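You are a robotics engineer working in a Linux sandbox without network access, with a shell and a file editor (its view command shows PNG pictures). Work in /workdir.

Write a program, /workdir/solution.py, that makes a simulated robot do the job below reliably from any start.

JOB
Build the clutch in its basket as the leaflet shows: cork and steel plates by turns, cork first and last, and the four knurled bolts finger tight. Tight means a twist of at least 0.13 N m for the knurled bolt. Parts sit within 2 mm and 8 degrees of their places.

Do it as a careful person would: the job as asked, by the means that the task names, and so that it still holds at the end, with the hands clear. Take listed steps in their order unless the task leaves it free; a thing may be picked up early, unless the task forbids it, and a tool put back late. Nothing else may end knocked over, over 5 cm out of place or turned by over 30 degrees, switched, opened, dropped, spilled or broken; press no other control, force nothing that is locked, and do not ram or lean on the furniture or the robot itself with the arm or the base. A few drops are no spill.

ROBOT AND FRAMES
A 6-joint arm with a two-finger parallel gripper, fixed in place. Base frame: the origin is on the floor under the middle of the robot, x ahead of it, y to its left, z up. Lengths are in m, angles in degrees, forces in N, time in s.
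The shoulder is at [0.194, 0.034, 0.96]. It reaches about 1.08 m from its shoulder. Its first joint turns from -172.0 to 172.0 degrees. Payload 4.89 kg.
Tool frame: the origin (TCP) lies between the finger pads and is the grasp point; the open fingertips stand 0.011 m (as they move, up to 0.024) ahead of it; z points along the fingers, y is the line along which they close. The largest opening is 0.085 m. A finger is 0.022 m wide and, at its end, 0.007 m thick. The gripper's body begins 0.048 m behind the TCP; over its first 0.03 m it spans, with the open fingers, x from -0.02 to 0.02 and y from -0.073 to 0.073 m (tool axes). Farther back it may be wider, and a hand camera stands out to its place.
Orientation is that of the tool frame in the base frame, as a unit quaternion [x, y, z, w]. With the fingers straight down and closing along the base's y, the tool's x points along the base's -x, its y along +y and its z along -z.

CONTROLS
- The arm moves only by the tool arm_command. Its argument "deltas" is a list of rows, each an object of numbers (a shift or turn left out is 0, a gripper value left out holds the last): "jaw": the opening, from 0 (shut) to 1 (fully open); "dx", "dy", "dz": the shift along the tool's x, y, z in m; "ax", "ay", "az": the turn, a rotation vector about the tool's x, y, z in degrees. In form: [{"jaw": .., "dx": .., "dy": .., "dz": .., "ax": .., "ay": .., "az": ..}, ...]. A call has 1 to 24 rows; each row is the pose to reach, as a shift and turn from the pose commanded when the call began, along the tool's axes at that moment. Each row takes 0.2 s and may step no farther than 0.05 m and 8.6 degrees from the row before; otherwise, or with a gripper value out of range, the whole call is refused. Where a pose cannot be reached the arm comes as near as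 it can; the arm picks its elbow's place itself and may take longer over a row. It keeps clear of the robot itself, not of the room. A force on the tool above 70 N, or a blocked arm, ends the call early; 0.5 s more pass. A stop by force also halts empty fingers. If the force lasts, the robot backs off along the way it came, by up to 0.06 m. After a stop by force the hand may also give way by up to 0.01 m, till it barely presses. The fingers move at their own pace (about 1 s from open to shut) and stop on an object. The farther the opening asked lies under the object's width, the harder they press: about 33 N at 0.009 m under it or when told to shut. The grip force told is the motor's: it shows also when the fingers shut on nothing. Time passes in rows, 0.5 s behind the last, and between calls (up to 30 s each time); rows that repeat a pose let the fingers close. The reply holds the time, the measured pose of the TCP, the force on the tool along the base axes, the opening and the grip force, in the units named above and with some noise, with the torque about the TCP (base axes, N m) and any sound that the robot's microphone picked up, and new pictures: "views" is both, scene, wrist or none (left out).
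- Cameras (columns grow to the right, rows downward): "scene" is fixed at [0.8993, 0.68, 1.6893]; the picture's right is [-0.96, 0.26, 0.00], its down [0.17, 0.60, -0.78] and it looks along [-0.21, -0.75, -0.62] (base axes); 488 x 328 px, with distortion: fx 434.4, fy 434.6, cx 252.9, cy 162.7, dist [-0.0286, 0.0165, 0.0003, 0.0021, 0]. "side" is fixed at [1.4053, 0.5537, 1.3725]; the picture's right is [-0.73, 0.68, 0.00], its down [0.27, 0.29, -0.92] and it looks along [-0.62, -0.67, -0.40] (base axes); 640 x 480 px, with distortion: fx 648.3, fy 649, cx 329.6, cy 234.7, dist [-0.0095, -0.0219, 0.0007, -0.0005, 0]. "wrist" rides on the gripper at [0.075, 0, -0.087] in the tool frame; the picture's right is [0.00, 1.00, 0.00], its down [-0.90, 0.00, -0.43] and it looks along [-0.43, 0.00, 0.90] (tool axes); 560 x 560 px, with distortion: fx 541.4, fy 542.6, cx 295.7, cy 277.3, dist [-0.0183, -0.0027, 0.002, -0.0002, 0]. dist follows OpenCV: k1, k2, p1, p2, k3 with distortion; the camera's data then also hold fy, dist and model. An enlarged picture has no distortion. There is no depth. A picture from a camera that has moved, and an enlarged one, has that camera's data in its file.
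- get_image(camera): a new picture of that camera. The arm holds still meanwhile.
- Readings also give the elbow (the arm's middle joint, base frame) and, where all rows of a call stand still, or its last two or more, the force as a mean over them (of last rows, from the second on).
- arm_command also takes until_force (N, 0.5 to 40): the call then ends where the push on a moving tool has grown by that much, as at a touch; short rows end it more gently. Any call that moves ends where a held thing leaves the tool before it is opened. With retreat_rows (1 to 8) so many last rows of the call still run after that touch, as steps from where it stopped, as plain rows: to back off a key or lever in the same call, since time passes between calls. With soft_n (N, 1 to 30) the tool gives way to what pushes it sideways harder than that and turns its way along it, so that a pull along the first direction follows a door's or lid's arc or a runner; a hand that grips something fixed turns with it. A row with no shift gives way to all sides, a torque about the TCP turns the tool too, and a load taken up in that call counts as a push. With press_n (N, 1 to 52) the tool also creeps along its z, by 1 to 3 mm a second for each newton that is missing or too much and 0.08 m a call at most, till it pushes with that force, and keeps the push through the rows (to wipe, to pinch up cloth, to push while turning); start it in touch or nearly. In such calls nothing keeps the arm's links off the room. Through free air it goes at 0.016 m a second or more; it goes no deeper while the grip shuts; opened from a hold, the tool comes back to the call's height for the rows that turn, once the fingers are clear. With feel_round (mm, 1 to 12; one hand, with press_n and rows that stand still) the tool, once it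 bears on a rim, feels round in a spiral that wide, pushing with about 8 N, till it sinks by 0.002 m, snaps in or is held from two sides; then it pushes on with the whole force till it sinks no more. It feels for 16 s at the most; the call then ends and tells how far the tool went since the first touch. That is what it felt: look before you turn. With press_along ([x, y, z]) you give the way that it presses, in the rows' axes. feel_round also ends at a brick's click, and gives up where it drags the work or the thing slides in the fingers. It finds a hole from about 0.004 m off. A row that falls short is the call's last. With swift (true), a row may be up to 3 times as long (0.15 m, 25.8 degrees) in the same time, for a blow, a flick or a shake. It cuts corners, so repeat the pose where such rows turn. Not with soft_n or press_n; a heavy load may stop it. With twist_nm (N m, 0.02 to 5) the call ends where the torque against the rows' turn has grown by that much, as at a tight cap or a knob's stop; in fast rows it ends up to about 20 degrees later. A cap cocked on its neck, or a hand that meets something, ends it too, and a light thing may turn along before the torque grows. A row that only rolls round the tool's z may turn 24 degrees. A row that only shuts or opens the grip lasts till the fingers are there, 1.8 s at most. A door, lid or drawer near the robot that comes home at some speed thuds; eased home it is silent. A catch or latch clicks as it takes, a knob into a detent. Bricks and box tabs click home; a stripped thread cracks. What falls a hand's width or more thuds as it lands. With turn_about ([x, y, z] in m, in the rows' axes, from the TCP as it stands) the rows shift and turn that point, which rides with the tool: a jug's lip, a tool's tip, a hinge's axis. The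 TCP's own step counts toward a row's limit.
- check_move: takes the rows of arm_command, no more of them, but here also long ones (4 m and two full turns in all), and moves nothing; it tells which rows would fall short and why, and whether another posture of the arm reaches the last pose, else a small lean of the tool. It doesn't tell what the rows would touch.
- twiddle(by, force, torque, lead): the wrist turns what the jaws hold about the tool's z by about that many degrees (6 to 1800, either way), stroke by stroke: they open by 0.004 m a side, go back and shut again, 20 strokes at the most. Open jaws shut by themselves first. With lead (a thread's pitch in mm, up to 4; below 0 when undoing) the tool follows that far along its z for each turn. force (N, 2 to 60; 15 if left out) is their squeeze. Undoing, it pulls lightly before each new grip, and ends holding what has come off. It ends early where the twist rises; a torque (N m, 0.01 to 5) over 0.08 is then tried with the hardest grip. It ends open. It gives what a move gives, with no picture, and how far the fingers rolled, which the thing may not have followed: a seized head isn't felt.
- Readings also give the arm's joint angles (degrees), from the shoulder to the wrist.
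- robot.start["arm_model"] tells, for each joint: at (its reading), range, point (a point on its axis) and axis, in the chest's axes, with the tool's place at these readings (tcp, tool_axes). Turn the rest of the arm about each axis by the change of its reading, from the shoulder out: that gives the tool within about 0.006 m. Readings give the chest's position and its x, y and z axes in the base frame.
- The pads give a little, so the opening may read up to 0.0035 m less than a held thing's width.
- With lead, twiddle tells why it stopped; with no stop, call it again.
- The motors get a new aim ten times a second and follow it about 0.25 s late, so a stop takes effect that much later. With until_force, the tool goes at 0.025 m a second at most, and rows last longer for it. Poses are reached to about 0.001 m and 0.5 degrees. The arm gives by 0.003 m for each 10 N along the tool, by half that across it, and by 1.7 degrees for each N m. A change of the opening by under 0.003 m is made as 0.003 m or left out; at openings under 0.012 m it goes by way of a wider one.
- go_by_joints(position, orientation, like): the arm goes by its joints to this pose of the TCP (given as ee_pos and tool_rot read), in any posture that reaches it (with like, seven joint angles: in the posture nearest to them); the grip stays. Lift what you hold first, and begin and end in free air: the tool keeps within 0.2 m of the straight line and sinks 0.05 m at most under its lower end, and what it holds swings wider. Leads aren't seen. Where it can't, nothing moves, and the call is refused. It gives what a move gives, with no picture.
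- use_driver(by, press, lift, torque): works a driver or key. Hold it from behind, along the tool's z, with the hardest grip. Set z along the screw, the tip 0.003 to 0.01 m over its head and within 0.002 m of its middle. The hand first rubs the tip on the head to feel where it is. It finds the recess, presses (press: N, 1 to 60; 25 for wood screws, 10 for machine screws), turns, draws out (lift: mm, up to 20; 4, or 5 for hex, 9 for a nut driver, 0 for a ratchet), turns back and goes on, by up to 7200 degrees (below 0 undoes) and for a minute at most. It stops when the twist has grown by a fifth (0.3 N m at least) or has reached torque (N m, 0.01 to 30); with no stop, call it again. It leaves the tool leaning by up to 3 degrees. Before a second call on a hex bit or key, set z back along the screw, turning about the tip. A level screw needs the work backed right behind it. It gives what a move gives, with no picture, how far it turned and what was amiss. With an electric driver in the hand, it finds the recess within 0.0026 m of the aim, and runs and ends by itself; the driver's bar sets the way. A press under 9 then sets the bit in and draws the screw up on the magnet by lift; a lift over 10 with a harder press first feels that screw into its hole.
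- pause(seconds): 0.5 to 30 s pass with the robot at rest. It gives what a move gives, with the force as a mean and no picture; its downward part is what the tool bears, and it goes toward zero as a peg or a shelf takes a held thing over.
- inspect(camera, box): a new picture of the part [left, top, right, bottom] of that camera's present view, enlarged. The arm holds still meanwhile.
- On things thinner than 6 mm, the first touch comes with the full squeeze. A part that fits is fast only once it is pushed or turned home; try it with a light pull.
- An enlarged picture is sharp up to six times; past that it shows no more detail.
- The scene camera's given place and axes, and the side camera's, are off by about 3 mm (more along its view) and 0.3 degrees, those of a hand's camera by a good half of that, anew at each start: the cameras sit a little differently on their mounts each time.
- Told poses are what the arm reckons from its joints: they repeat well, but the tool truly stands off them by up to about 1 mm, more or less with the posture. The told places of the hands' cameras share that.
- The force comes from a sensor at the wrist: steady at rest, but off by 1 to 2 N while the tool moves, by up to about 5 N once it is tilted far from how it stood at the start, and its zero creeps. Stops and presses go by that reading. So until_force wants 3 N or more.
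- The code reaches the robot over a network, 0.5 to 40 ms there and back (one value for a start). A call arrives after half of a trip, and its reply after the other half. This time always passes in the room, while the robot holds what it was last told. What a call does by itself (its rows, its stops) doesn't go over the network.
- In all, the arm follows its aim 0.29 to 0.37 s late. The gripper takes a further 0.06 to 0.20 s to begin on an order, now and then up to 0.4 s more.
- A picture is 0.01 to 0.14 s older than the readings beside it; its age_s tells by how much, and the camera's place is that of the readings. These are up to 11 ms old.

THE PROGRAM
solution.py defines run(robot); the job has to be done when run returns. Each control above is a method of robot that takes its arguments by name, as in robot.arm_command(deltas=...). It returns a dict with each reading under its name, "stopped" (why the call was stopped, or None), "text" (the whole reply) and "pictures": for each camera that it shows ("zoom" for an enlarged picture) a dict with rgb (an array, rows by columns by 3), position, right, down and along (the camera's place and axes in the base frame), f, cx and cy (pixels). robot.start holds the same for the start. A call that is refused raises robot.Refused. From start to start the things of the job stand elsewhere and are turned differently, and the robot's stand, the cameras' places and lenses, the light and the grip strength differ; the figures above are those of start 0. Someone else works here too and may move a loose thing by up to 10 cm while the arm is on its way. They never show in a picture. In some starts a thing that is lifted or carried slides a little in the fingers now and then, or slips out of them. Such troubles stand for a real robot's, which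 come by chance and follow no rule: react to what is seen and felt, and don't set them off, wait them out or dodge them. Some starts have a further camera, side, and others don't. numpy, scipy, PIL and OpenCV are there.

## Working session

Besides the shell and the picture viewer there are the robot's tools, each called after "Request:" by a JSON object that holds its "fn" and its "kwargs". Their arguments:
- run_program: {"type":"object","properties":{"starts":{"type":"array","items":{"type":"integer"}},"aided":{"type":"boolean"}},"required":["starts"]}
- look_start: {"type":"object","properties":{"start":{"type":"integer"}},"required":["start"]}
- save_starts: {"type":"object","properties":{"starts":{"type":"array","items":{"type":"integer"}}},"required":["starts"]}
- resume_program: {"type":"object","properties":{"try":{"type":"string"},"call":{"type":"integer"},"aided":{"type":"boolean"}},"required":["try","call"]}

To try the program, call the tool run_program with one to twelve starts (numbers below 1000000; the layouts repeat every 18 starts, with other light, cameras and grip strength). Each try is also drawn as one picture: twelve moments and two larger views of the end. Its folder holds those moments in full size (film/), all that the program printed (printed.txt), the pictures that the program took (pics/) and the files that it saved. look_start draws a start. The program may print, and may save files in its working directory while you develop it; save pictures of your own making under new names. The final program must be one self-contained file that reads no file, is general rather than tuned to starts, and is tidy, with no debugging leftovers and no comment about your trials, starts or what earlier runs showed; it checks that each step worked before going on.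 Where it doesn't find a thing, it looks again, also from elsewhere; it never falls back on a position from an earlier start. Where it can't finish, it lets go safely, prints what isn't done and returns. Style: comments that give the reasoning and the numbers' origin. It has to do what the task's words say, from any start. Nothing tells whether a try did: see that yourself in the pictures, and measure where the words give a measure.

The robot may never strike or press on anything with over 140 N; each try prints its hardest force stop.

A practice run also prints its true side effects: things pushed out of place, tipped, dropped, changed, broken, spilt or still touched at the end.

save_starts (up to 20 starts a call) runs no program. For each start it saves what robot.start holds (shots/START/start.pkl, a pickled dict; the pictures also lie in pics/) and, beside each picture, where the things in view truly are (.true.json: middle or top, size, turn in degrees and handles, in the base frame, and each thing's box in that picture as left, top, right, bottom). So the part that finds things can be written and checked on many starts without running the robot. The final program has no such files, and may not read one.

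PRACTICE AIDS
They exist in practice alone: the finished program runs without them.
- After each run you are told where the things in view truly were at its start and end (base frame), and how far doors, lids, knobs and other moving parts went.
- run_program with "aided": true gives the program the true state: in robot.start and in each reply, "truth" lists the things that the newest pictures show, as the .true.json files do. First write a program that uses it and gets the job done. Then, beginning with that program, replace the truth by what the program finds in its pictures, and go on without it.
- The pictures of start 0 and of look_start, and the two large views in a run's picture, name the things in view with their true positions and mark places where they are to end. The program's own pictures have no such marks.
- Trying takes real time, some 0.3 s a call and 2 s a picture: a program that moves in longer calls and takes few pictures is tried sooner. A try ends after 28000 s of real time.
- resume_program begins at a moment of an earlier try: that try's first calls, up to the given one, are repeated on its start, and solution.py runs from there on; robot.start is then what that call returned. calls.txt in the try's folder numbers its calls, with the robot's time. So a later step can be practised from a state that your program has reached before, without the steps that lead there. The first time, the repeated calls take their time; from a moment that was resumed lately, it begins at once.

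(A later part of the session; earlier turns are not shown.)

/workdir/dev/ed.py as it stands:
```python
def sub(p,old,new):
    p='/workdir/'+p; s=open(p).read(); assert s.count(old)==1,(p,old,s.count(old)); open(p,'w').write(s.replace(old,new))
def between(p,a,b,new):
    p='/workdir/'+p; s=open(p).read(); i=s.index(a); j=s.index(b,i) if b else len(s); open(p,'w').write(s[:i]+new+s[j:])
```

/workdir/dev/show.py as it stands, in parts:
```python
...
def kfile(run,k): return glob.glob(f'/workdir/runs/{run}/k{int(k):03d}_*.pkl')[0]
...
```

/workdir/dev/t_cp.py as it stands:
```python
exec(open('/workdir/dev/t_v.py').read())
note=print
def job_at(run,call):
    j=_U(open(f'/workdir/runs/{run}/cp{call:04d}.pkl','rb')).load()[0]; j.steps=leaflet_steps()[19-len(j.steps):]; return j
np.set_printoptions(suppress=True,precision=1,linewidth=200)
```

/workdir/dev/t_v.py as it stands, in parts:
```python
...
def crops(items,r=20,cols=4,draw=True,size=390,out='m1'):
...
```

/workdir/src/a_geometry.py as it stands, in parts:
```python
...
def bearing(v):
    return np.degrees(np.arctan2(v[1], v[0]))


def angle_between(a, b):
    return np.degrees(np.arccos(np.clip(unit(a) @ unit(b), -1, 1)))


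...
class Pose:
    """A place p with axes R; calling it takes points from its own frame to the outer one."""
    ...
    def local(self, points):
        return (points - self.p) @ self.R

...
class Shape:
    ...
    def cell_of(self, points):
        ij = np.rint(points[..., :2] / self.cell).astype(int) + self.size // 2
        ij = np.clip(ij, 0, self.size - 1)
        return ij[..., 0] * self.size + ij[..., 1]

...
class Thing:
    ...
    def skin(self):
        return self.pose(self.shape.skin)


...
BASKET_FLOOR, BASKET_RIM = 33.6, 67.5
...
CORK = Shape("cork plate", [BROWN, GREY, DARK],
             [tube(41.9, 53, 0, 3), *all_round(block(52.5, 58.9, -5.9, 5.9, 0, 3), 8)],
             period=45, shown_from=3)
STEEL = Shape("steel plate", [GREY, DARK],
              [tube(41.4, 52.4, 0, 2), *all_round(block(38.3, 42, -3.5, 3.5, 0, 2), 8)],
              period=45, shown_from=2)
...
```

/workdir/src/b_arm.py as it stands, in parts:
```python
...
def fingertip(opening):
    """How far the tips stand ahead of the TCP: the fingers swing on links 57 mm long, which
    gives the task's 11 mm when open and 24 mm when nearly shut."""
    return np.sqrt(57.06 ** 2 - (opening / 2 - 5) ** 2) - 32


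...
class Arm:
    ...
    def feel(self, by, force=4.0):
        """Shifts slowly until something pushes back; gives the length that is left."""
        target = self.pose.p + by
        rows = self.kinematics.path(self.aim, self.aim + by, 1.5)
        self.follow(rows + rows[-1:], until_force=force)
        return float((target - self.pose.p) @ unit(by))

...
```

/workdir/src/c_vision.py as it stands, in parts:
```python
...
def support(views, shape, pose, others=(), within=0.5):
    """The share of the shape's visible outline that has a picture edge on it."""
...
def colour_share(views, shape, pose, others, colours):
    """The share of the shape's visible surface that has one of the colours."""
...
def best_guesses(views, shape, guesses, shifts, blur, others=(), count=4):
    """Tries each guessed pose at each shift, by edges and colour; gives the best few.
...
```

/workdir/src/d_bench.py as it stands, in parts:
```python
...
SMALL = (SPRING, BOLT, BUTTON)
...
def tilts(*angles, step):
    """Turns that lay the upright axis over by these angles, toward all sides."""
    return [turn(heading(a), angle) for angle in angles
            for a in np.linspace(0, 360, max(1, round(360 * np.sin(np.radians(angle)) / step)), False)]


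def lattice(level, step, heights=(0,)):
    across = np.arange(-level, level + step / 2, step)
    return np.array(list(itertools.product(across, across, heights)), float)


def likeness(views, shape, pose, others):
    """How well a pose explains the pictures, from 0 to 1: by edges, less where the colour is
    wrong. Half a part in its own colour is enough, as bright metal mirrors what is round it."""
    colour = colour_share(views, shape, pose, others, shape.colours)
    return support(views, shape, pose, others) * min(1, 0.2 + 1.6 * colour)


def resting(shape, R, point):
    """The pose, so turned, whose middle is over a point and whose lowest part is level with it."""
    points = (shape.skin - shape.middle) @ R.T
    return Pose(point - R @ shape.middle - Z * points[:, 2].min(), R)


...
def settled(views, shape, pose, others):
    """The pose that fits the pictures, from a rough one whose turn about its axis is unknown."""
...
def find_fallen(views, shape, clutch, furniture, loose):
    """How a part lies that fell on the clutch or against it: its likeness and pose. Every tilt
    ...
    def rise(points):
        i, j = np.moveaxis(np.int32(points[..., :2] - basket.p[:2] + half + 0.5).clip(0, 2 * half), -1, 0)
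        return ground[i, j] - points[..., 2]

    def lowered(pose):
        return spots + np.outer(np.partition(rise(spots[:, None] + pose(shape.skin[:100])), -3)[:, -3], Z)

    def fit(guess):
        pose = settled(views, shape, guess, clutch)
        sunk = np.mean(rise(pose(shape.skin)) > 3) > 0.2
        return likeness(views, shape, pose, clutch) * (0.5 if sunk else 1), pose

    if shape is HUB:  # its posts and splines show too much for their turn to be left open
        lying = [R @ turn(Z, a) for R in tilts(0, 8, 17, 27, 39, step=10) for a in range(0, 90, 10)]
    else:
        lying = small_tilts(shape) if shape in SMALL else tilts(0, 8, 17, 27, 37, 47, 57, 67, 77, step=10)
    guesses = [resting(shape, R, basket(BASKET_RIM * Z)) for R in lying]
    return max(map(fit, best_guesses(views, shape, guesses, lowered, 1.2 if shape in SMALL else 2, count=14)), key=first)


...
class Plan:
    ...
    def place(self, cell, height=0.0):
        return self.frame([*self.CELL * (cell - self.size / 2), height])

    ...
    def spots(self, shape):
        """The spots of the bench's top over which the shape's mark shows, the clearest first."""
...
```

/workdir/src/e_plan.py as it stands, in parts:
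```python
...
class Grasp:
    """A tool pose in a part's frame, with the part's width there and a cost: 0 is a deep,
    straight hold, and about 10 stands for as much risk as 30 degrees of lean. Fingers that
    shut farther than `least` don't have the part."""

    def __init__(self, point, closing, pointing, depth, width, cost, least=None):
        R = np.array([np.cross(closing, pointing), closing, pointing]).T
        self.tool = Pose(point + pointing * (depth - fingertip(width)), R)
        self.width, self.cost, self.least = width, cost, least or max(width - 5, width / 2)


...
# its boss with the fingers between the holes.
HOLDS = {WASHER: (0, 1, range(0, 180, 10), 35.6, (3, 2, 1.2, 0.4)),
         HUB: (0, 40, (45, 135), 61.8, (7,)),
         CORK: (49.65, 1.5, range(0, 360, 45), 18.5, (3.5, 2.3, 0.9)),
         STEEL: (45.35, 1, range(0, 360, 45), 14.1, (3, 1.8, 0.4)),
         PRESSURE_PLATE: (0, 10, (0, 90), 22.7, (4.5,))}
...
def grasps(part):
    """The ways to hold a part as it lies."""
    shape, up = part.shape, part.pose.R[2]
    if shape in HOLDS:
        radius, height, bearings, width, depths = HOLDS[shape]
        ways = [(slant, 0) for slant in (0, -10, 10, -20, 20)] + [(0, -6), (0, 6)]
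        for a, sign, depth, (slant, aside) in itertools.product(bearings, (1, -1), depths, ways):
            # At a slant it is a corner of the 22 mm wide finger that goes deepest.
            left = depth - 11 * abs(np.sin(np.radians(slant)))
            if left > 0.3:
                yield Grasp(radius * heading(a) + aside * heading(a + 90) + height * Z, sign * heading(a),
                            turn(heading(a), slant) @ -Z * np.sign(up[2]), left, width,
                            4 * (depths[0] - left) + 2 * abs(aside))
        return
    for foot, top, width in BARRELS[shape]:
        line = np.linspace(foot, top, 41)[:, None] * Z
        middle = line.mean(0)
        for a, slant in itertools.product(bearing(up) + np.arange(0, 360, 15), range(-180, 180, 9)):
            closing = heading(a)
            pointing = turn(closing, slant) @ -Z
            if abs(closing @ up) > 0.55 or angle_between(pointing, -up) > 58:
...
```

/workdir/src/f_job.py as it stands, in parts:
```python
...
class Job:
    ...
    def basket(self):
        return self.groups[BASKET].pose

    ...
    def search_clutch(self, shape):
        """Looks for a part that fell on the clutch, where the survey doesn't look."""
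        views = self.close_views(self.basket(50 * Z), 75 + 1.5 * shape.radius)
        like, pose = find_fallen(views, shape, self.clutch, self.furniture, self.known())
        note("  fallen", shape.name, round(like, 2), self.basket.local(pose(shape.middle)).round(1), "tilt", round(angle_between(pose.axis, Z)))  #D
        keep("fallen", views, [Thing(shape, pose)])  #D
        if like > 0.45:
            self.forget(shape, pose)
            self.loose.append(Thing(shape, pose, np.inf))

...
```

```bash
cd /workdir && sed -n 300,570p src/f_job.py; cat src/z_run.py; cat dev/build.py dev/wrap.py dev/t_fall.py
```

```text
            seat, = best_guesses(views, BOLT, [seat], np.outer(np.arange(-THREAD, 0.1, 0.5), Z), 0.6, self.clutch, 1)
        pose = refine(views, shape, seat, (1, 2, 2, 2), self.clutch)
        like, off = likeness(views, shape, pose, self.clutch), seat.inverse() @ pose
        # The plates' rims lie over each other, so only the colour tells which kind is on top.
        if shape in (CORK, STEEL) and (colour_share(views, shape, pose, self.clutch, [BROWN]) > 0.25) != (shape is CORK):
            like = 0
        note("  seat", round(like, 2), (self.seat(step).inverse() @ pose).p.round(2), turn_vector(off.R).round(1))  #D
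        keep("seat", views, [Thing(shape, pose)])  #D
        tilt = np.radians(angle_between(pose.axis, Z))
        if like < 0.62 or max(*abs(off.p), tilt * max(shape.radius, 20)) > 2:
            return None
        return upright(pose.p, pose.yaw)

    # ---- handling ----

    def take(self, part, grasp, spread):
        """Grips a part and lifts it off."""
        arm, shape = self.arm, part.shape
        tool = part.pose @ grasp.tool
        # The fingers come down as steeply as they can while passing the part on both sides.
        closing = tool.R[:, 1]
        up = unit(Z - closing * closing[2])
        rise = part.skin[:, 2].max() - lowest(tool, finger_boxes(grasp.width)) + 4
        self.go(tool + up * (rise + 10), grasp.width + 2 * spread)

        # A last look shows whether the part is still there, and takes out the arm's own error.
        view = arm.look(part.centre, shape.radius + 15)
        others = self.others(part) + self.furniture
        pose = levelled(shape, refine([view], shape, part.pose, (2, 0.2, 0.3, 2), others, (2.5, 1.5, 0.8, 0.5)))
        like = likeness([view], shape, pose, others)
        note("  hover", round(like, 2), (pose(shape.middle) - part.centre).round(2), "lean", round(angle_between(tool.axis, -Z)), "spread", spread)  #D
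        keep("hover", [view], [Thing(shape, pose)])  #D
        if like < 0.22:
            raise Mishap(f"the {shape.name} has been moved")
        part.pose = pose
        arm.correct(pose @ grasp.tool + up * rise, Z * fingertip(grasp.width), 1.5)
        short = arm.feel(-up * rise)
        if arm.reply["stopped"]:
            if short > 1.5:
                note("  blocked", short)  #D
                arm.shift(up * rise)
                raise Mishap(f"the fingers met something over the {shape.name}")
            arm.send([arm.aim + 2.5 * up, arm.aim + 0.4 * up, arm.aim + 0.4 * up])
        arm.grip(0)
        note("  gripped", round(arm.opening, 1), "of", grasp.width, "short", round(short, 2), arm.reply["contact_force"], arm.reply["grasp_force"])  #D
        if not grasp.least < arm.opening < grasp.width + 2.5:
            arm.grip(max(arm.opening, grasp.width) + 2 * spread)
            arm.shift(up * (rise + 10))
            raise Mishap(f"the fingers missed the {shape.name}")
        self.loose.remove(part)
        held = arm.pose.inverse() @ pose
        if shape in SMALL and abs(held.axis[1]) < 0.5:
            # The pads have drawn its cylinder into their middle plane.
            middle = held(Z * grasp.tool(Z * (fingertip(grasp.width) - 4))[2])
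            held = held.turned(swing(held.axis, held.axis * [1, 0, 1]), middle) + -Y * middle[1]
        if shape is SPRING and held.axis[2] > 0:
            held = flipped(shape, held)  # of its two like ends, the one toward the hand is the top
        self.load, self.grasp = Thing(shape, held), grasp
        arm.shift(Z * (20 if shape in SMALL else 12))
        self.check_grip()

    def holding(self):
        """Whether there is a part in the hand; without it the fingers close much farther."""
        if self.load and self.arm.opening < self.grasp.least:
            self.load = None
        return self.load is not None

    def check_grip(self):
        if not self.holding():
            raise Mishap("a part slipped out of the fingers")

    def let_go(self, away):
        arm = self.arm
        arm.grip(arm.opening + 2 * RELEASE + 1.5)  # the pads spring back by 1.5 mm
        self.load = None
        arm.shift(away)

    def set_down(self):
        """Lays the part in the hand on the bare bench, as gently as its hold allows."""
        arm, load = self.arm, self.load
        for tilt, lift in layings(load.shape):
            _, place = plan_release(self.room(), arm.aim, load.pose.inverse(), arm.opening,
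                                    self.resting_places(load.shape, tilt, lift))
            if place:
                break
        else:
            raise Mishap(f"no place to lay the {load.shape.name} down")
        self.go(place @ load.pose.inverse() + 15 * Z)
        self.check_grip()
        short = arm.feel(-(15 + lift + 1) * Z, 3)
        note("  set down", load.shape.name, tilt, lift, place.p.round(), "short", round(short, 1))  #D
        self.loose.append(Thing(load.shape, arm.pose @ load.pose, np.inf))
        self.let_go(25 * unit(Z - 2 * arm.pose.axis))

    def move_aside(self, part):
        """Lays a part elsewhere: off another one, or so that it can be taken properly."""
        room = self.room(part)
        for choice in list(grasps(part)), list(rough_grasps(part)):
            for tilt, lift in layings(part.shape):
                plan = plan_grasp(room, part, choice, self.resting_places(part.shape, tilt, lift))
                if plan:
                    self.take(part, *plan)
                    return self.set_down()
        raise Mishap(f"no way to take the {part.shape.name}")

    def topmost(self, part):
        """The part itself if nothing lies on it, else the top one of the heap."""
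        for _ in self.loose:
            part = next((thing for thing in self.loose if lies_on(thing, part)), part)
        return part

    def fetch(self, step, attempt):
        """Takes a part for the step, in a hold by which it can be put in."""
        for _ in range(4):
            # What has fallen on the clutch comes first, whatever it is.
            parts = [thing for thing in self.loose if thing.centre[2] > self.basket.p[2] + BASKET_FLOOR - 4
                     and level_distance(thing.centre, self.basket.p) < BASE_SIDE / 2 + thing.shape.radius]
            parts = parts or sorted((thing for thing in self.loose if thing.shape is step.shape),
                                    key=lambda thing: (self.topmost(thing) is not thing, -thing.sure))
            if not parts:
                raise Mishap(f"no {step.shape.name} found")
            part = parts[attempt // 2 % len(parts)]  # one that gives trouble twice is left for later
            self.study(part)
            top = self.topmost(part)
            if top is not part:
                self.study(top)
            elif part.shape is step.shape:
                places = spins(step.shape, self.seat(step) + step.drop * Z)
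                plan = plan_grasp(self.room(part), part, grasps(part), places)
                if plan:
                    return self.take(part, *plan)
            self.move_aside(top)
        raise Mishap(f"the {step.shape.name} can't be taken properly")

    def insert(self, step):
        """Brings the part in the hand to its seat and lets go."""
        arm, load, shape = self.arm, self.load, step.shape
        _, place = plan_release(self.room(), arm.aim, load.pose.inverse(), arm.opening,
                                spins(shape, self.seat(step) + step.drop * Z))
        if place is None:
            raise Mishap(f"the {shape.name} can't be put in as it is held")
        spin = upright(0 * Z, place.yaw - self.seat(step).yaw)

        def tool_at(height):
            return (self.seat(step) + height * Z) @ spin @ load.pose.inverse()

        def aim_by_picture():
            """Measures part and seat in one picture; tells whether they are in line."""
            self.check_grip()
            view = arm.look((arm.pose @ load.pose)(Z * (4 if shape in SMALL else 0)), shape.radius + 24)
            self.measure_load(view)
            held = Thing(shape, arm.pose @ load.pose)
            self.measure_clutch([view], [held], turned=shape in LARGE)
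            keep("aim", [view], [held, *self.clutch])  #D
            off = (self.seat(step) @ spin).inverse() @ held.pose
            note("  aim", off.p.round(2), turn_vector(off.R).round(1))  #D
            return level_distance(off.p, 0 * Z) < 1.2 and np.linalg.norm(turn_vector(off.R)) < 1.6

        clear = max(step.entry, max(thing.skin[:, 2].max() for thing in self.clutch) - self.seat(step).p[2]) + 14
        self.go(tool_at(clear))
        aim_by_picture()
        # The pads fix a part's place across the fingers; where it may be wrong is along them.
        for aside in (0, 0, -1.5, 1.5, -3, 3):
            for height in step.entry + np.array([6, 9, 6, 9]):
                arm.correct(tool_at(height), load.pose.p, 1.2)
                if aim_by_picture():
                    break
            room, boxes = self.room(), hand_boxes(arm.opening)
            end = next((h for h in np.arange(-2, step.drop, 0.5) if room.gap(tool_at(h), boxes, 1) > 0.45), step.drop)
            arm.correct(tool_at(step.entry + 2) + aside * unit(np.cross(arm.pose.R[:, 1], Z)), load.pose.p, 3)
            if end < step.entry + 1.5:
                end += arm.feel(Z * (end - step.entry - 2))
            note("  end", round(end, 1), "drop", step.drop, bool(arm.reply["stopped"]), arm.reply["contact_force"])  #D
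            self.check_grip()
            if end < step.drop + 1.5:
                return self.let_go(Z * (clear - end))
            arm.shift(Z * (step.entry + 4 - end))
        arm.shift(Z * (clear - step.entry - 4))
        raise Mishap(f"the {shape.name} doesn't go in")

    def screw(self, step, bolt):
        """Runs a bolt that stands in its post down and tightens it; gives its new pose."""
        arm, width = self.arm, HEAD
        # The tips stay 4.5 mm over the head's foot, where they clear the neighbouring heads.
        tools = [Pose(bolt(Z * (SHANK + 4.5 + fingertip(width))), tool_axes(a)) for a in range(0, 360, 2)]
        tool = min(tools, key=lambda tool: abs(arm.kinematics.joints(tool)[5] + STROKE / 2))
        self.go(tool + 20 * Z, width + 6)
        seen = refine([arm.look(bolt(BOLT.middle), 35)], BOLT, bolt, (1, 0.2, 0.1, 0.1), self.clutch)
        arm.correct(tool + (seen.p - bolt.p) + 10 * Z, Z * fingertip(width), 0.7)
        if arm.feel(-10 * Z) > 1.5:
            raise Mishap("the fingers met something over the bolt")
        # Long strokes with a light grip till half a turn is left; the twiddle does the rest.
        turns = min(THREAD, THREAD + bolt.p[2] - self.seat(step).p[2]) / PITCH
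        for _ in range(round(turns * 360 / STROKE - 0.5)):
            if not (arm.roll(STROKE, width - 4, PITCH * STROKE / 360) and arm.roll(-STROKE, width + 6)):
                arm.grip(width + 6)
                raise Mishap(f"a turn of the bolt ended early ({arm.reply['stopped']})")
        for twist, angle in TWISTS:
            arm.adopt(self.robot.twiddle(by=angle, force=60, torque=twist, lead=PITCH))
            note("  twiddle", twist, arm.reply["fingers rolled"], arm.reply["strokes"], arm.reply["stopped"])  #D
            tight = "torque asked for" in (arm.reply["stopped"] or "")
            if tight:
                break
        arm.shift(25 * Z)
        bolt = self.in_seat(step)
        if not tight or bolt is None or bolt.p[2] > self.seat(step).p[2] - THREAD + 1.5:
            raise Mishap("the bolt isn't down and tight")
        print(f"bolt tight: the twist reached {twist} N m")
        return bolt

    # ---- the steps ----

    def take_stock(self, step, attempt):
        """After a mishap: frees the hand and looks at everything anew, from other places than
        before. Gives the part's pose if it turns out to be in its seat."""
        if self.holding():
            self.set_down()
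        pose = self.in_seat(step)
        if pose is None:
            self.survey(50 * heading(137 * attempt))
            for shape in self.missing():
                self.search_clutch(shape)
        return pose

    def attempt(self, step, number):
        pose = self.take_stock(step, number) if number else None
        if pose is None:
            self.fetch(step, number)
            self.insert(step)
            pose = self.in_seat(step)
        if pose is None:
            raise Mishap(f"the {step.shape.name} isn't in its seat")
        if step.shape is BOLT:
            pose = self.screw(step, pose)
        self.forget(step.shape, pose)
        if step.shape is HUB:
            self.groups[HUB] = Thing(HUB, pose)
        else:
            group, built = self.groups[step.guide], self.built[step.guide]
            built.append(Thing(step.shape, group.pose.inverse() @ pose))
            group.shape = step.guide.carrying(built, (PRESSURE_PLATE, BOLT))

    def do(self, step):
        for number in range(ATTEMPTS):
            try:
                return self.attempt(step, number)
            except (Mishap, self.robot.Refused) as mishap:
                note("MISHAP", mishap, "k", _N["keep"])  #D
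                print(f"{step.shape.name}: {mishap}")
                checkpoint(self, number + 1)  #D
        raise Mishap(f"gave up on a {step.shape.name}")

    def build(self):
        self.find_basket()
        self.survey(0 * Z)
        while self.steps:
            self.do(self.steps[0])
            self.steps.pop(0)

    def finish(self):
        """Leaves the hand empty and well over the bench."""
        if self.holding():
            try:
                self.set_down()
            except Mishap:
                self.arm.feel(Z * (self.basket.p[2] - self.arm.aim.p[2]), 3)
                self.let_go(25 * Z)
        self.go(self.home)


def run(robot):
    job = Job(robot)
    try:
        job.build()
    except (Mishap, robot.Refused) as mishap:
        print(mishap)
    finally:
        job.finish()
    left = ", ".join(step.shape.name for step in job.steps)
    print(f"not done: {left}" if left else "the clutch is built and its four bolts are tight")
"""build.py [final] [stop=N] [resume=path] [exp=file]"""
import sys,glob,re
a=dict(x.split('=') if '=' in x else (x,1) for x in sys.argv[1:])
src=''.join(open(f).read() for f in sorted(glob.glob('/workdir/src/[a-y]_*.py')))
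if 'final' in a:
    src=''.join(l for l in src.splitlines(True) if not l.rstrip().endswith('#D'))+open('/workdir/src/z_run.py').read()
else:
    res=a.get('resume'); res=res and '/workdir/'+res
    src+=open('/workdir/dev/wrap.py').read()+f"\nSTOP_AT={a.get('stop',99)}\nMAX_ATTEMPT={a.get('tries',5)}\nRESUME={res!r}\nEXPERIMENT=None\n"
    if 'noscrew' in a: src+='Job.screw=lambda self,step,bolt:bolt\n'
    if 'chaos' in a: src+=f"CHAOS_STEPS=[{a.get('at','')}]\n_chaos({a['chaos']})\n"
    if 'exp' in a: src+=open(a['exp']).read()+'\nEXPERIMENT=experiment\n'
open('/workdir/solution.py','w').write(src); compile(src,'s','exec')


import pickle as _pk, time as _time, copyreg as _cr, traceback as _tb
np.set_printoptions(suppress=True, linewidth=200)
_log = open('log.txt', 'a'); _T0 = _time.time(); _N = {'calls': 0, 'keep': 0}
def note(*a):
    print(f"[{_N['calls']:4d} {_time.time()-_T0:5.0f}]", *a, file=_log, flush=True)
def _shape_by_name(n): return globals()[n]
_SH = {id(v): k for k, v in list(globals().items()) if isinstance(v, Shape)}
class _P(_pk.Pickler):
    def persistent_id(self, o):
        if isinstance(o, Shape) and id(o) in _SH: return ('S', _SH[id(o)])
        if isinstance(o, _Robot): return ('R',)
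        if isinstance(o, type) and o.__name__ in globals() and globals()[o.__name__] is o: return ('S', o.__name__)
class _U(_pk.Unpickler):
    def persistent_load(self, p): return globals()[p[1]] if p[0] == 'S' else _N['robot']
def keep(tag, views, things):
    _N['keep'] += 1
    d = dict(views=[dict(jpg=cv2.imencode('.png', v.rgb)[1], f=v.f, c=v.centre, told=v.told, camera=v.camera, opening=v.opening, cast=v.cast) for v in views], things=[t if id(t.shape) in _SH else Thing(BASKET if t.shape.name == 'basket' else HUB, t.pose) for t in things])
    with open(f"k{_N['keep']:03d}_{tag}.pkl", 'wb') as f: _P(f).dump(d)
    note('     kept', f"k{_N['keep']:03d}_{tag}") if 0 else 0
def checkpoint(job, attempt=0):
    n = 19 - len(job.steps)
    if not attempt: note(f"== step {n} {job.steps[0].shape.name if job.steps else ''} k{_N['keep']} clock {job.arm.reply['clock']:.0f}")
    with open(f"cp{_N['calls']:04d}.pkl", 'wb') as f: _P(f).dump((job, _N['keep'], attempt))
    if n >= STOP_AT or attempt >= MAX_ATTEMPT: raise SystemExit
class _Robot:
    def __init__(self, r): self.r = r; self.start = r.start; self.Refused = r.Refused
    def __getattr__(self, name):
        def call(**k):
            out = getattr(self.r, name)(**k); _N['calls'] += 1
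            if out.get('stopped') and 'until_force' not in k: note('  STOPPED', name, out['stopped'])
            return out
        return call
def _build(job, attempt):
    if not job.groups:
        job.find_basket(); job.survey(0 * Z)
    while job.steps:
        if attempt:
            for number in range(attempt, ATTEMPTS):
                try: job.attempt(job.steps[0], number); break
                except Mishap as m: note("MISHAP", m, "k", _N["keep"]); checkpoint(job, number + 1)
            else: raise SystemExit
            attempt = 0
        else:
            checkpoint(job); job.do(job.steps[0])
        job.steps.pop(0)
    job.finish()
def run(robot):
    import resource
    robot = _N['robot'] = _Robot(robot); attempt = 0
    if RESUME:
        job, _N['keep'], *a = _U(open(RESUME, 'rb')).load(); _N['calls'] = int(RESUME[-8:-4]); attempt = a[0] if a else 0
        job.steps = leaflet_steps()[19 - len(job.steps):]
    else: job = Job(robot)
    try: EXPERIMENT(job) if EXPERIMENT else _build(job, attempt)
    except SystemExit: pass
    except Exception: note(_tb.format_exc()); print(_tb.format_exc()[-150:])
    note('END steps left', len(job.steps), 'clock', job.arm.reply['clock'], 'cpu', round(_time.process_time()), 'MB', resource.getrusage(0).ru_maxrss // 1024)
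    print('steps left', len(job.steps))
def _chaos(p):
    plain = Job.insert; seen = set()
    def insert(self, step):
        n = len(self.steps); rng = np.random.default_rng(int(abs(self.basket.p[0]) * 100) + 1000003 * n)
        if n not in seen and rng.random() < p and (not CHAOS_STEPS or 19 - n in CHAOS_STEPS):
            seen.add(n); arm, load = self.arm, self.load
            _, place = plan_release(self.room(), arm.aim, load.pose.inverse(), arm.opening, spins(step.shape, self.seat(step) + step.drop * Z))
            clear = max(step.entry, max(t.skin[:, 2].max() for t in self.clutch) - self.seat(step).p[2]) + 14
            off = unit((arm.aim.p - self.basket.p) * [1, 1, 0]) * rng.uniform(5, 55)
            self.go((place + (clear - step.drop) * Z + off) @ load.pose.inverse()); arm.grip(arm.opening + 25); self.load = None
            note('  DROPPED', step.shape.name, (self.basket.R.T @ off).round()); raise Mishap('forced drop')
        return plain(self, step)
    Job.insert = insert
exec(open('/workdir/dev/t_cp.py').read())
import time,re,os
note=lambda *a:0
items=[]
for arg in sys.argv[1:]:
    run,k=arg.split(':'); f=kfile(run,k); views,(t,)=kept(f)
    L=open(f'/workdir/runs/{run}/log.txt').read().splitlines()
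    n=[g for g in sorted(glob.glob(f'/workdir/runs/{run}/*fallen*'))].index(f)
    call=int([l for l in L if '  fallen' in l][n][1:5])
    cps=[int(g[-8:-4]) for g in sorted(glob.glob(f'/workdir/runs/{run}/cp*'))]
    job=job_at(run,max(c for c in cps if c<call))
    t0=time.time(); like,pose=find_fallen(views,t.shape,job.clutch,job.furniture,job.loose); t1=time.time()
    part=Thing(t.shape,pose); out=''
    if like>0.45:
        step=job.steps[0]; job.loose.append(part); room=job.room(part)
        plan=plan_grasp(room,part,grasps(part),spins(step.shape,job.seat(step)+step.drop*Z)); out='direct'
        for ch,lay in [] if plan else itertools.product((list(grasps(part)),list(rough_grasps(part))),layings(part.shape)):
            plan=plan_grasp(room,part,ch,job.resting_places(part.shape,*lay)); out=lay
            if plan: break
        out=(out,plan and (plan[0].width,plan[1],round(plan[0].cost,1),round(angle_between((pose@plan[0].tool).axis,-Z))))
    print(arg,t.shape.name,round(like,2),job.basket.local(part.centre),'tilt',round(angle_between(pose.axis,Z)),f'{t1-t0:.0f}s {time.time()-t1:.0f}s',out,flush=True)
    items.append((views[0],part))
crops(items,r=105)
```

```bash
cd /workdir && cat dev/ed.py && cat > /tmp/e1.py <<'EOF'
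exec(open('/workdir/dev/ed.py').read())
p='/workdir/src/d_bench.py'
sub(p,'''        return spots + np.outer(np.partition(rise(spots[:, None] + pose(shape.skin[:100])), -3)[:, -3], Z)
''','''        # So coarse a guess may land on a tooth that the real part just misses.
        ranks = [-3] if shape in SMALL else [-3, -12]
        rises = np.partition(rise(spots[:, None] + pose(shape.skin[:100])), ranks)
        return np.concatenate([spots + np.outer(rises[:, rank], Z) for rank in ranks])
''')
sub(p,'''    return max(map(fit, best_guesses(views, shape, guesses, lowered, 1.2 if shape in SMALL else 2, count=14)), key=first)
''','''    guesses = best_guesses(views, shape, guesses, lowered, 1.2 if shape in SMALL else 2, count=16)
    for kept in (6, 3, 1):  # the better fits go on, as the height settles only slowly
        fits = sorted(map(fit, guesses), key=first)[-kept:]
        guesses = [pose for _, pose in fits]
    return fits[0]
''')
p='/workdir/src/e_plan.py'
sub(p,'''    shut farther than `least` don't have the part."""

    def __init__(self, point, closing, pointing, depth, width, cost, least=None):
        R = np.array([np.cross(closing, pointing), closing, pointing]).T
        self.tool = Pose(point + pointing * (depth - fingertip(width)), R)
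        self.width, self.cost, self.least = width, cost, least or max(width - 5, width / 2)
''','''    shut farther than `least` don't have the part. They go on by up to `grope` to feel for
    what it lies on."""

    def __init__(self, point, closing, pointing, depth, width, cost, least=None, grope=0.0):
        R = np.array([np.cross(closing, pointing), closing, pointing]).T
        self.tool = Pose(point + pointing * (depth - fingertip(width)), R)
        self.width, self.cost, self.grope = width, cost, grope
        self.least = least or max(width - 5, width / 2)
''')
sub(p,"(3, 2, 1.2, 0.4)),","(3, 2, 1.2, 0.4, -0.5, -1.4)),")
sub(p,"(3.5, 2.3, 0.9)),","(3.5, 2.3, 0.9, 0, -0.9)),")
sub(p,"(3, 1.8, 0.4)),","(3, 1.8, 0.4, -0.5, -1.4)),")
sub(p,'''            if left > 0.3:
''','''            # On a flat face, a thin part is best pinched with the tips right down on that face.
            grope = height + 1 - depth if depth < height < 2 else 0
            if left > 0.3 or not slant:
''')
sub(p,"4 * (depths[0] - left) + 2 * abs(aside))","4 * (depths[0] - left) + 2 * abs(aside), grope=grope)")
p='/workdir/src/f_job.py'
sub(p,"short = arm.feel(-up * rise)\n","short = arm.feel(-up * (rise + grasp.grope)) - grasp.grope\n")
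EOF
python3 /tmp/e1.py && python3 dev/build.py && (python3 dev/t_fall.py 029_start21:6 029_start22:11 029_start25:31 029_start29:34 & python3 dev/t_fall.py 029_start24:6 029_start26:11 029_start27:11; wait)
```

```text
def sub(p,old,new):
    p='/workdir/'+p; s=open(p).read(); assert s.count(old)==1,(p,old,s.count(old)); open(p,'w').write(s.replace(old,new))
def between(p,a,b,new):
    p='/workdir/'+p; s=open(p).read(); i=s.index(a); j=s.index(b,i) if b else len(s); open(p,'w').write(s[:i]+new+s[j:])Traceback (most recent call last):
  File "/tmp/e1.py", line 3, in <module>
    sub(p,'''        return spots + np.outer(np.partition(rise(spots[:, None] + pose(shape.skin[:100])), -3)[:, -3], Z)
    ~~~^^^^^^^^^^^^^^^^^^^^^^^^^^^^^^^^^^^^^^^^^^^^^^^^^^^^^^^^^^^^^^^^^^^^^^^^^^^^^^^^^^^^^^^^^^^^^^^^^^^^^^^^^^^^^^^^
    ''','''        # So coarse a guess may land on a tooth that the real part just misses.
    ^^^^^^^^^^^^^^^^^^^^^^^^^^^^^^^^^^^^^^^^^^^^^^^^^^^^^^^^^^^^^^^^^^^^^^^^^^^^^^^^^^^^^^
    ...<2 lines>...
            return np.concatenate([spots + np.outer(rises[:, rank], Z) for rank in ranks])
            ^^^^^^^^^^^^^^^^^^^^^^^^^^^^^^^^^^^^^^^^^^^^^^^^^^^^^^^^^^^^^^^^^^^^^^^^^^^^^^
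    ''')
    ^^^^
  File "<string>", line 2, in sub
FileNotFoundError: [Errno 2] No such file or directory: '/workdir//workdir/src/d_bench.py'
```

```bash
cd /workdir && sed -i "s#p='/workdir/src#p='src#" /tmp/e1.py && python3 /tmp/e1.py && python3 dev/build.py && (python3 dev/t_fall.py 029_start21:6 029_start22:11 029_start25:31 029_start29:34 & python3 dev/t_fall.py 029_start24:6 029_start26:11 029_start27:11; wait)
```

```text
029_start21:6 thrust washer 0.88 [-28.2  -8.6  34.3] tilt 4 35s 1s ('direct', (35.6, 2, np.float64(17.6), 4))
029_start24:6 thrust washer 0.94 [-21.4 -17.7  33.6] tilt 2 35s 1s ('direct', (35.6, 4.5, np.float64(17.6), 2))
029_start26:11 hub 0.7 [ 6.7 -2.2 73.1] tilt 18 101s 0s ('direct', (61.8, 4.5, np.float64(0.0), 18))
029_start22:11 hub 0.72 [38.  -2.7 91. ] tilt 0 104s 0s ('direct', (61.8, 4.5, np.float64(0.0), 0))
029_start25:31 steel plate 0.44 [38.2 65.8 36. ] tilt 49 37s 0s 
029_start29:34 cork plate 0.36 [ 0.5  0.8 59.4] tilt 18 42s 0s 
029_start27:11 hub 0.69 [36.  10.8 90.8] tilt 0 90s 0s ('direct', (61.8, 4.5, np.float64(0.0), 0))
```

```bash
cd /workdir && cat dev/t_v.py dev/t_cp.py; python3 dev/t_fall.py 029_start25:31 029_start29:34; ls pics
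```

```text
__name__='x'
exec(open('/workdir/dev/show.py').read())
def crop(v,p,r=20,size=390):
    c=v.project(p); h=r*v.scale(p); k=size/(2*h)
    M=np.array([[k,0,size/2-k*c[0]],[0,k,size/2-k*c[1]]]); return cv2.warpAffine(bgr(v),M,(size,size),flags=cv2.INTER_CUBIC),M
def crops(items,r=20,cols=4,draw=True,size=390,out='m1'):
    ims=[]
    for v,t,*o in items:
        im,M=crop(v,t.centre,r,size)
        if draw:
            e,_=visible_edges(v,t.shape,t.pose,o[0] if o else ())
            for p in v.project(t.pose(e[:,0]))@M[:,:2].T+M[:,2] if len(e) else []: cv2.circle(im,tuple(int(round(c*16)) for c in p),16,(255,0,255),-1,cv2.LINE_AA,4)
        ims.append(im)
    while len(ims)%cols: ims.append(0*ims[0])
    cv2.imwrite(f'/workdir/pics/{out}.png',np.vstack([np.hstack(ims[i:i+cols]) for i in range(0,len(ims),cols)]))
exec(open('/workdir/dev/t_v.py').read())
note=print
def job_at(run,call):
    j=_U(open(f'/workdir/runs/{run}/cp{call:04d}.pkl','rb')).load()[0]; j.steps=leaflet_steps()[19-len(j.steps):]; return j
np.set_printoptions(suppress=True,precision=1,linewidth=200)
029_start25:31 steel plate 0.44 [38.2 65.8 36. ] tilt 49 19s 0s 
029_start29:34 cork plate 0.36 [ 0.5  0.8 59.4] tilt 18 22s 0s 
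all_scene_a.png
all_scene_b.png
all_wrist.png
leaf_a.png
m1.png
m2.png
m3.png
```

View /workdir/pics/m1.png

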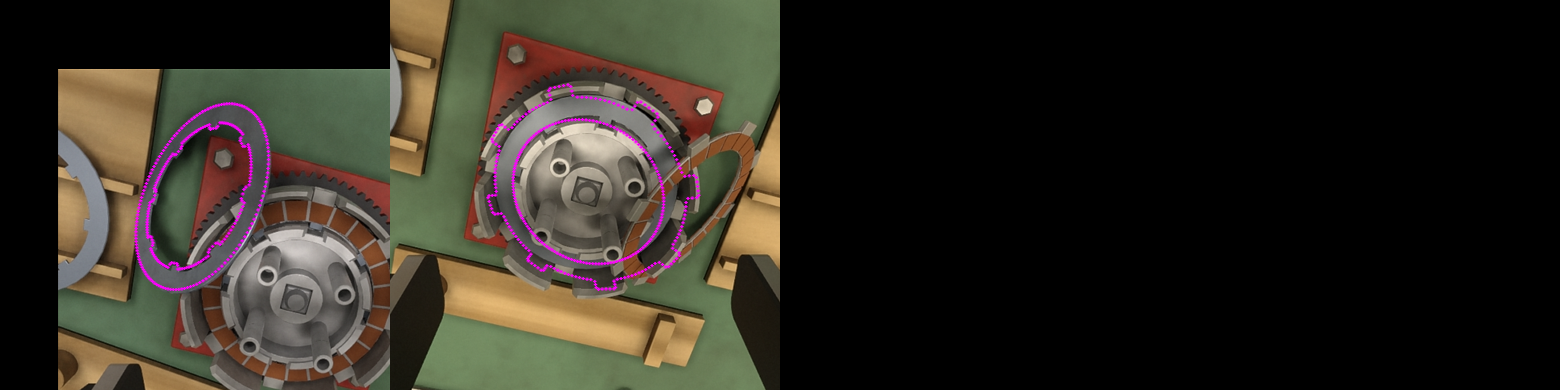

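```bash
cd /workdir && cat > /tmp/t2.py <<'EOF'
exec(open('/workdir/dev/t_cp.py').read())
def load(arg):
    run,k=arg.split(':'); f=kfile(run,k); views,(t,)=kept(f)
    L=open(f'/workdir/runs/{run}/log.txt').read().splitlines()
    n=[g for g in sorted(glob.glob(f'/workdir/runs/{run}/*fallen*'))].index(f)
    call=int([l for l in L if '  fallen' in l][n][1:5])
    cps=[int(g[-8:-4]) for g in sorted(glob.glob(f'/workdir/runs/{run}/cp*'))]
    return views,t,job_at(run,max(c for c in cps if c<call))
views,t,job=load('029_start25:31')
like,pose=find_fallen(views,t.shape,job.clutch,job.furniture,job.loose)
print(like,support(views,t.shape,pose,job.clutch),colour_share(views,t.shape,pose,job.clutch,t.shape.colours),[round(colour_share(views,t.shape,pose,job.clutch,[c]),2) for c in range(11)])
views,t,job=load('029_start29:34')
B=job.basket; c=B([2.3,-61.5,43.7])
gs=[Pose(c-R@CORK.middle,R) for R in tilts(40,46,52,step=5)]
g=best_guesses(views,CORK,gs,lattice(4,2,(-4,0,4)),2,job.clutch,1)[0]
for i in range(3): g=settled(views,CORK,g,job.clutch); print(likeness(views,CORK,g,job.clutch),B.local(g(CORK.middle)),angle_between(g.axis,Z),bearing(g.axis))
crops([(v,Thing(CORK,g),job.clutch) for v in views],r=80,size=700,cols=2)
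import pickle
# score of guesses
half=210; cells=B.p+lattice(half,1)
tops=[th.shape.top[th.shape.cell_of(th.pose.local(cells))]+th.pose.p[2] for th in job.clutch+job.furniture]
ground=np.max(tops,0).clip(B.p[2]).reshape(2*half+1,-1)
def rise(points):
    i,j=np.moveaxis(np.int32(points[...,:2]-B.p[:2]+half+0.5).clip(0,2*half),-1,0); return ground[i,j]-points[...,2]
print(np.sort(rise(g(CORK.skin[:100])))[::-1][:30])
near=min(tilts(0,8,17,27,37,47,57,67,77,step=10),key=lambda R:angle_between(R[:,2],g.axis)); print(angle_between(near[:,2],g.axis))
q=Pose(g(CORK.middle)-near@CORK.middle,near)
print(np.sort(rise(q(CORK.skin[:100])))[::-1][:30])
EOF
python3 /tmp/t2.py
```

```text
0.4440975572045526 0.4440975572045526 0.8485607008760951 [0.0, 0.05, 0.01, 0.01, 0.0, 0.0, 0.26, 0.59, 0.06, 0.0, 0.03]
0.7907916510548223 [  2.3 -61.5  43.7] 46.06756365400845 27.013017801311168
0.7902109446360485 [  2.3 -61.5  43.7] 46.06808763279567 27.008898161678434
0.7870258591253393 [  2.3 -61.5  43.7] 46.06765255352093 27.004508370806406
[ -2.8  -4.   -4.8  -5.3  -5.6  -6.2  -7.3  -7.8  -8.   -8.   -8.5  -8.6  -8.6  -8.9  -9.6  -9.8 -10.3 -10.4 -10.6 -10.7 -11.2 -11.3 -11.8 -11.9 -12.1 -12.5 -12.8 -12.9 -12.9 -13.6]
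4.619271982140437
[  3.9   1.3   1.2  -0.6  -3.7  -4.   -4.1  -4.9  -5.   -5.2  -5.6  -6.   -8.   -8.3  -8.5  -8.8  -8.9  -9.2  -9.6  -9.6  -9.8  -9.9  -9.9 -10.7 -10.7 -10.8 -11.4 -11.4 -11.5 -12. ]
```

```bash
cd /workdir && cat > /tmp/t3.py <<'EOF'
exec(open('/tmp/t2.py').read().split("views,t,job=load('029_start25:31')")[0])
import time
for arg in '029_start29:34','029_start25:31':
    views,t,job=load(arg); B=job.basket; shape=t.shape
    c=B([2.3,-61.5,43.7]) if '29:' in arg else B([38.2,65.8,36])
    half=210; cells=B.p+lattice(half,1)
    tops=[th.shape.top[th.shape.cell_of(th.pose.local(cells))]+th.pose.p[2] for th in job.clutch+job.furniture]
    ground=np.max(tops,0).clip(B.p[2]).reshape(2*half+1,-1)
    def rise(points):
        i,j=np.moveaxis(np.int32(points[...,:2]-B.p[:2]+half+0.5).clip(0,2*half),-1,0); return ground[i,j]-points[...,2]
    spots=lattice(65+shape.radius,3)
    for step,blur,ranks in (10,2,[-3,-12]),(10,3.5,[-3,-12]),(7,2,[-1,-3,-12]),(7,3,[-1,-3,-12]):
        def lowered(pose):
            rises=np.partition(rise(spots[:,None]+pose(shape.skin[:100])),ranks)
            return np.concatenate([spots+np.outer(rises[:,r],Z) for r in ranks])
        t0=time.time()
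        gs=[resting(shape,R,B(BASKET_RIM*Z)) for R in tilts(*range(0,80,step),step=step)]
        out=best_guesses(views,shape,gs,lowered,blur,count=400)
        print(arg,step,blur,len(gs),[i for i,g in enumerate(out) if np.linalg.norm(g(shape.middle)-c)<8][:6],round(time.time()-t0))
EOF
python3 /tmp/t3.py
```

```text
029_start29:34 10 2 153 [44] 17
029_start29:34 10 3.5 153 [49, 66] 17
029_start29:34 7 2 350 [54, 98, 148, 172] 50
029_start29:34 7 3 350 [59, 95, 144, 153, 187] 50
029_start25:31 10 2 153 [0, 1, 2, 3, 4, 5] 14
029_start25:31 10 3.5 153 [0, 1, 2, 3, 4, 5] 14
029_start25:31 7 2 350 [0, 1, 2, 3, 4, 5] 45
029_start25:31 7 3 350 [0, 1, 2, 3, 4, 5] 43
```

```bash
cd /workdir && cat > /tmp/e2.py <<'EOF'
exec(open('/workdir/dev/ed.py').read())
p='src/d_bench.py'
between(p,"    guesses = [resting(shape, R, basket(BASKET_RIM * Z)) for R in lying]\n","    for kept in (6, 3, 1)",'''    lying, guesses = [resting(shape, R, basket(BASKET_RIM * Z)) for R in lying], []
    for pose in best_guesses(views, shape, lying, lowered, 1.2 if shape in SMALL else 2, count=len(lying)):
        # The clutch's own circles draw many guesses; only a few are taken at any one place.
        alike = sum(np.linalg.norm(pose(shape.middle) - other(shape.middle)) < shape.radius / 2 for other in guesses)
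        if alike < 5 and len(guesses) < 24:
            guesses.append(pose)
''')
sub('src/f_job.py',"        if like > 0.45:\n","        if like > 0.42:\n")
EOF
python3 /tmp/e2.py && sed -i 's/like>0.45/like>0.42/' dev/t_fall.py && python3 dev/build.py && (python3 dev/t_fall.py 029_start21:6 029_start22:11 029_start25:31 029_start29:34 & python3 dev/t_fall.py 029_start24:6 029_start26:11 029_start27:11; wait); grep -h "fallen" runs/028_*/log.txt runs/029_*/log.txt | cut -c1-90 | head -70
```

```text
029_start24:6 thrust washer 0.94 [-21.4 -17.7  33.6] tilt 2 34s 1s ('direct', (35.6, 4.5, np.float64(17.6), 2))
029_start21:6 thrust washer 0.87 [-28.2  -8.6  34.3] tilt 4 35s 1s ('direct', (35.6, 2, np.float64(17.6), 4))
029_start26:11 hub 0.7 [ 6.7 -2.2 73.1] tilt 18 98s 0s ('direct', (61.8, 4.5, np.float64(0.0), 18))
029_start22:11 hub 0.72 [38.  -2.7 91. ] tilt 0 103s 0s ('direct', (61.8, 4.5, np.float64(0.0), 0))
029_start25:31 steel plate 0.44 [38.2 65.8 36. ] tilt 49 40s 0s ('direct', (14.1, 4.5, np.float64(7.6), 39))
029_start29:34 cork plate 0.8 [  2.3 -61.5  43.7] tilt 46 44s 0s ('direct', (18.5, 4.5, np.float64(0.0), 46))
029_start27:11 hub 0.69 [36.  10.8 90.8] tilt 0 96s 0s ('direct', (61.8, 4.5, np.float64(0.0), 0))
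[ 447  1233]   fallen spring 0.79 [ 34.2 -33.6  71.9] tilt 1
[ 665  1996]   fallen bolt 0.85 [23.9  6.9 70.6] tilt 90
[ 737  2238]   fallen bolt 0.76 [49.2  5.  67.9] tilt 58
[ 528  1531]   fallen bolt 0.83 [-1.  28.5 71. ] tilt 89
[  96   258]   fallen thrust washer 0.92 [ 0.4 -0.6 34.2] tilt 3
[ 133   352]   fallen thrust washer 0.92 [ 0.2 -0.5 34.3] tilt 3
[  87   274]   fallen thrust washer 0.89 [-28.   -8.5  34. ] tilt 3
[ 124   399]   fallen thrust washer 0.94 [-28.5  -8.5  34.6] tilt 2
[ 161   519]   fallen thrust washer 0.93 [-28.1  -8.5  35.3] tilt 2
[ 108   293]   fallen hub 0.41 [38.1 -2.6 80.9] tilt 1
[ 141   426]   fallen hub 0.22 [36.3 -5.  75.2] tilt 7
[ 174   548]   fallen hub 0.21 [36.8 -9.1 82.4] tilt 18
[  86   240]   fallen thrust washer 0.94 [-21.2 -17.7  33.7] tilt 2
[ 123   358]   fallen thrust washer 0.94 [-21.1 -17.7  34.1] tilt 3
[ 160   511]   fallen thrust washer 0.94 [-21.1 -17.5  33.8] tilt 3
[ 197   524]   fallen steel plate 0.88 [  2.7 168.3  18. ] tilt 0
[ 256   679]   fallen steel plate 0.85 [-2.6 -0.7 64.7] tilt 19
[ 313   835]   fallen steel plate 0.88 [-0.9 -1.7 64.9] tilt 19
[ 108   325]   fallen hub 0.18 [-1.6  4.1 73.5] tilt 28
[ 141   477]   fallen hub 0.19 [ 5.8 -7.9 63.7] tilt 9
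[ 174   595]   fallen hub 0.2 [ 5.7 -8.  64.5] tilt 9
[ 109   336]   fallen hub 0.18 [36.7  8.7 75.6] tilt 15
[ 142   482]   fallen hub 0.19 [36.   6.  80.6] tilt 17
[ 175   594]   fallen hub 0.18 [37.   6.9 86.1] tilt 9
[ 258   715]   fallen cork plate 0.44 [-0.4  0.4 45.2] tilt 4
[ 313   887]   fallen cork plate 0.76 [ 0.9  1.6 67.2] tilt 22
```

```bash
cd /workdir && cat > /tmp/e3.py <<'EOF'
exec(open('/workdir/dev/ed.py').read())
p='src/d_bench.py'
sub(p,'''        sunk = np.mean(rise(pose(shape.skin)) > 3) > 0.2
        return likeness(views, shape, pose, clutch) * (0.5 if sunk else 1), pose
''','''        # A fit that lies inside something is wrong, or is of a plate that is already built in.
        sunk = np.mean(rise(pose(shape.skin)) > (1.5 if shape in (CORK, STEEL) else 3)) > 0.2
        return likeness(views, shape, pose, clutch) * (0.4 if sunk else 1), pose
''')
EOF
python3 /tmp/e3.py && python3 dev/build.py noscrew stop=11 tries=4 chaos=0.22 at=0,1,2,3,4,5,6,7,8,9,10
```

```text
(no output)
```

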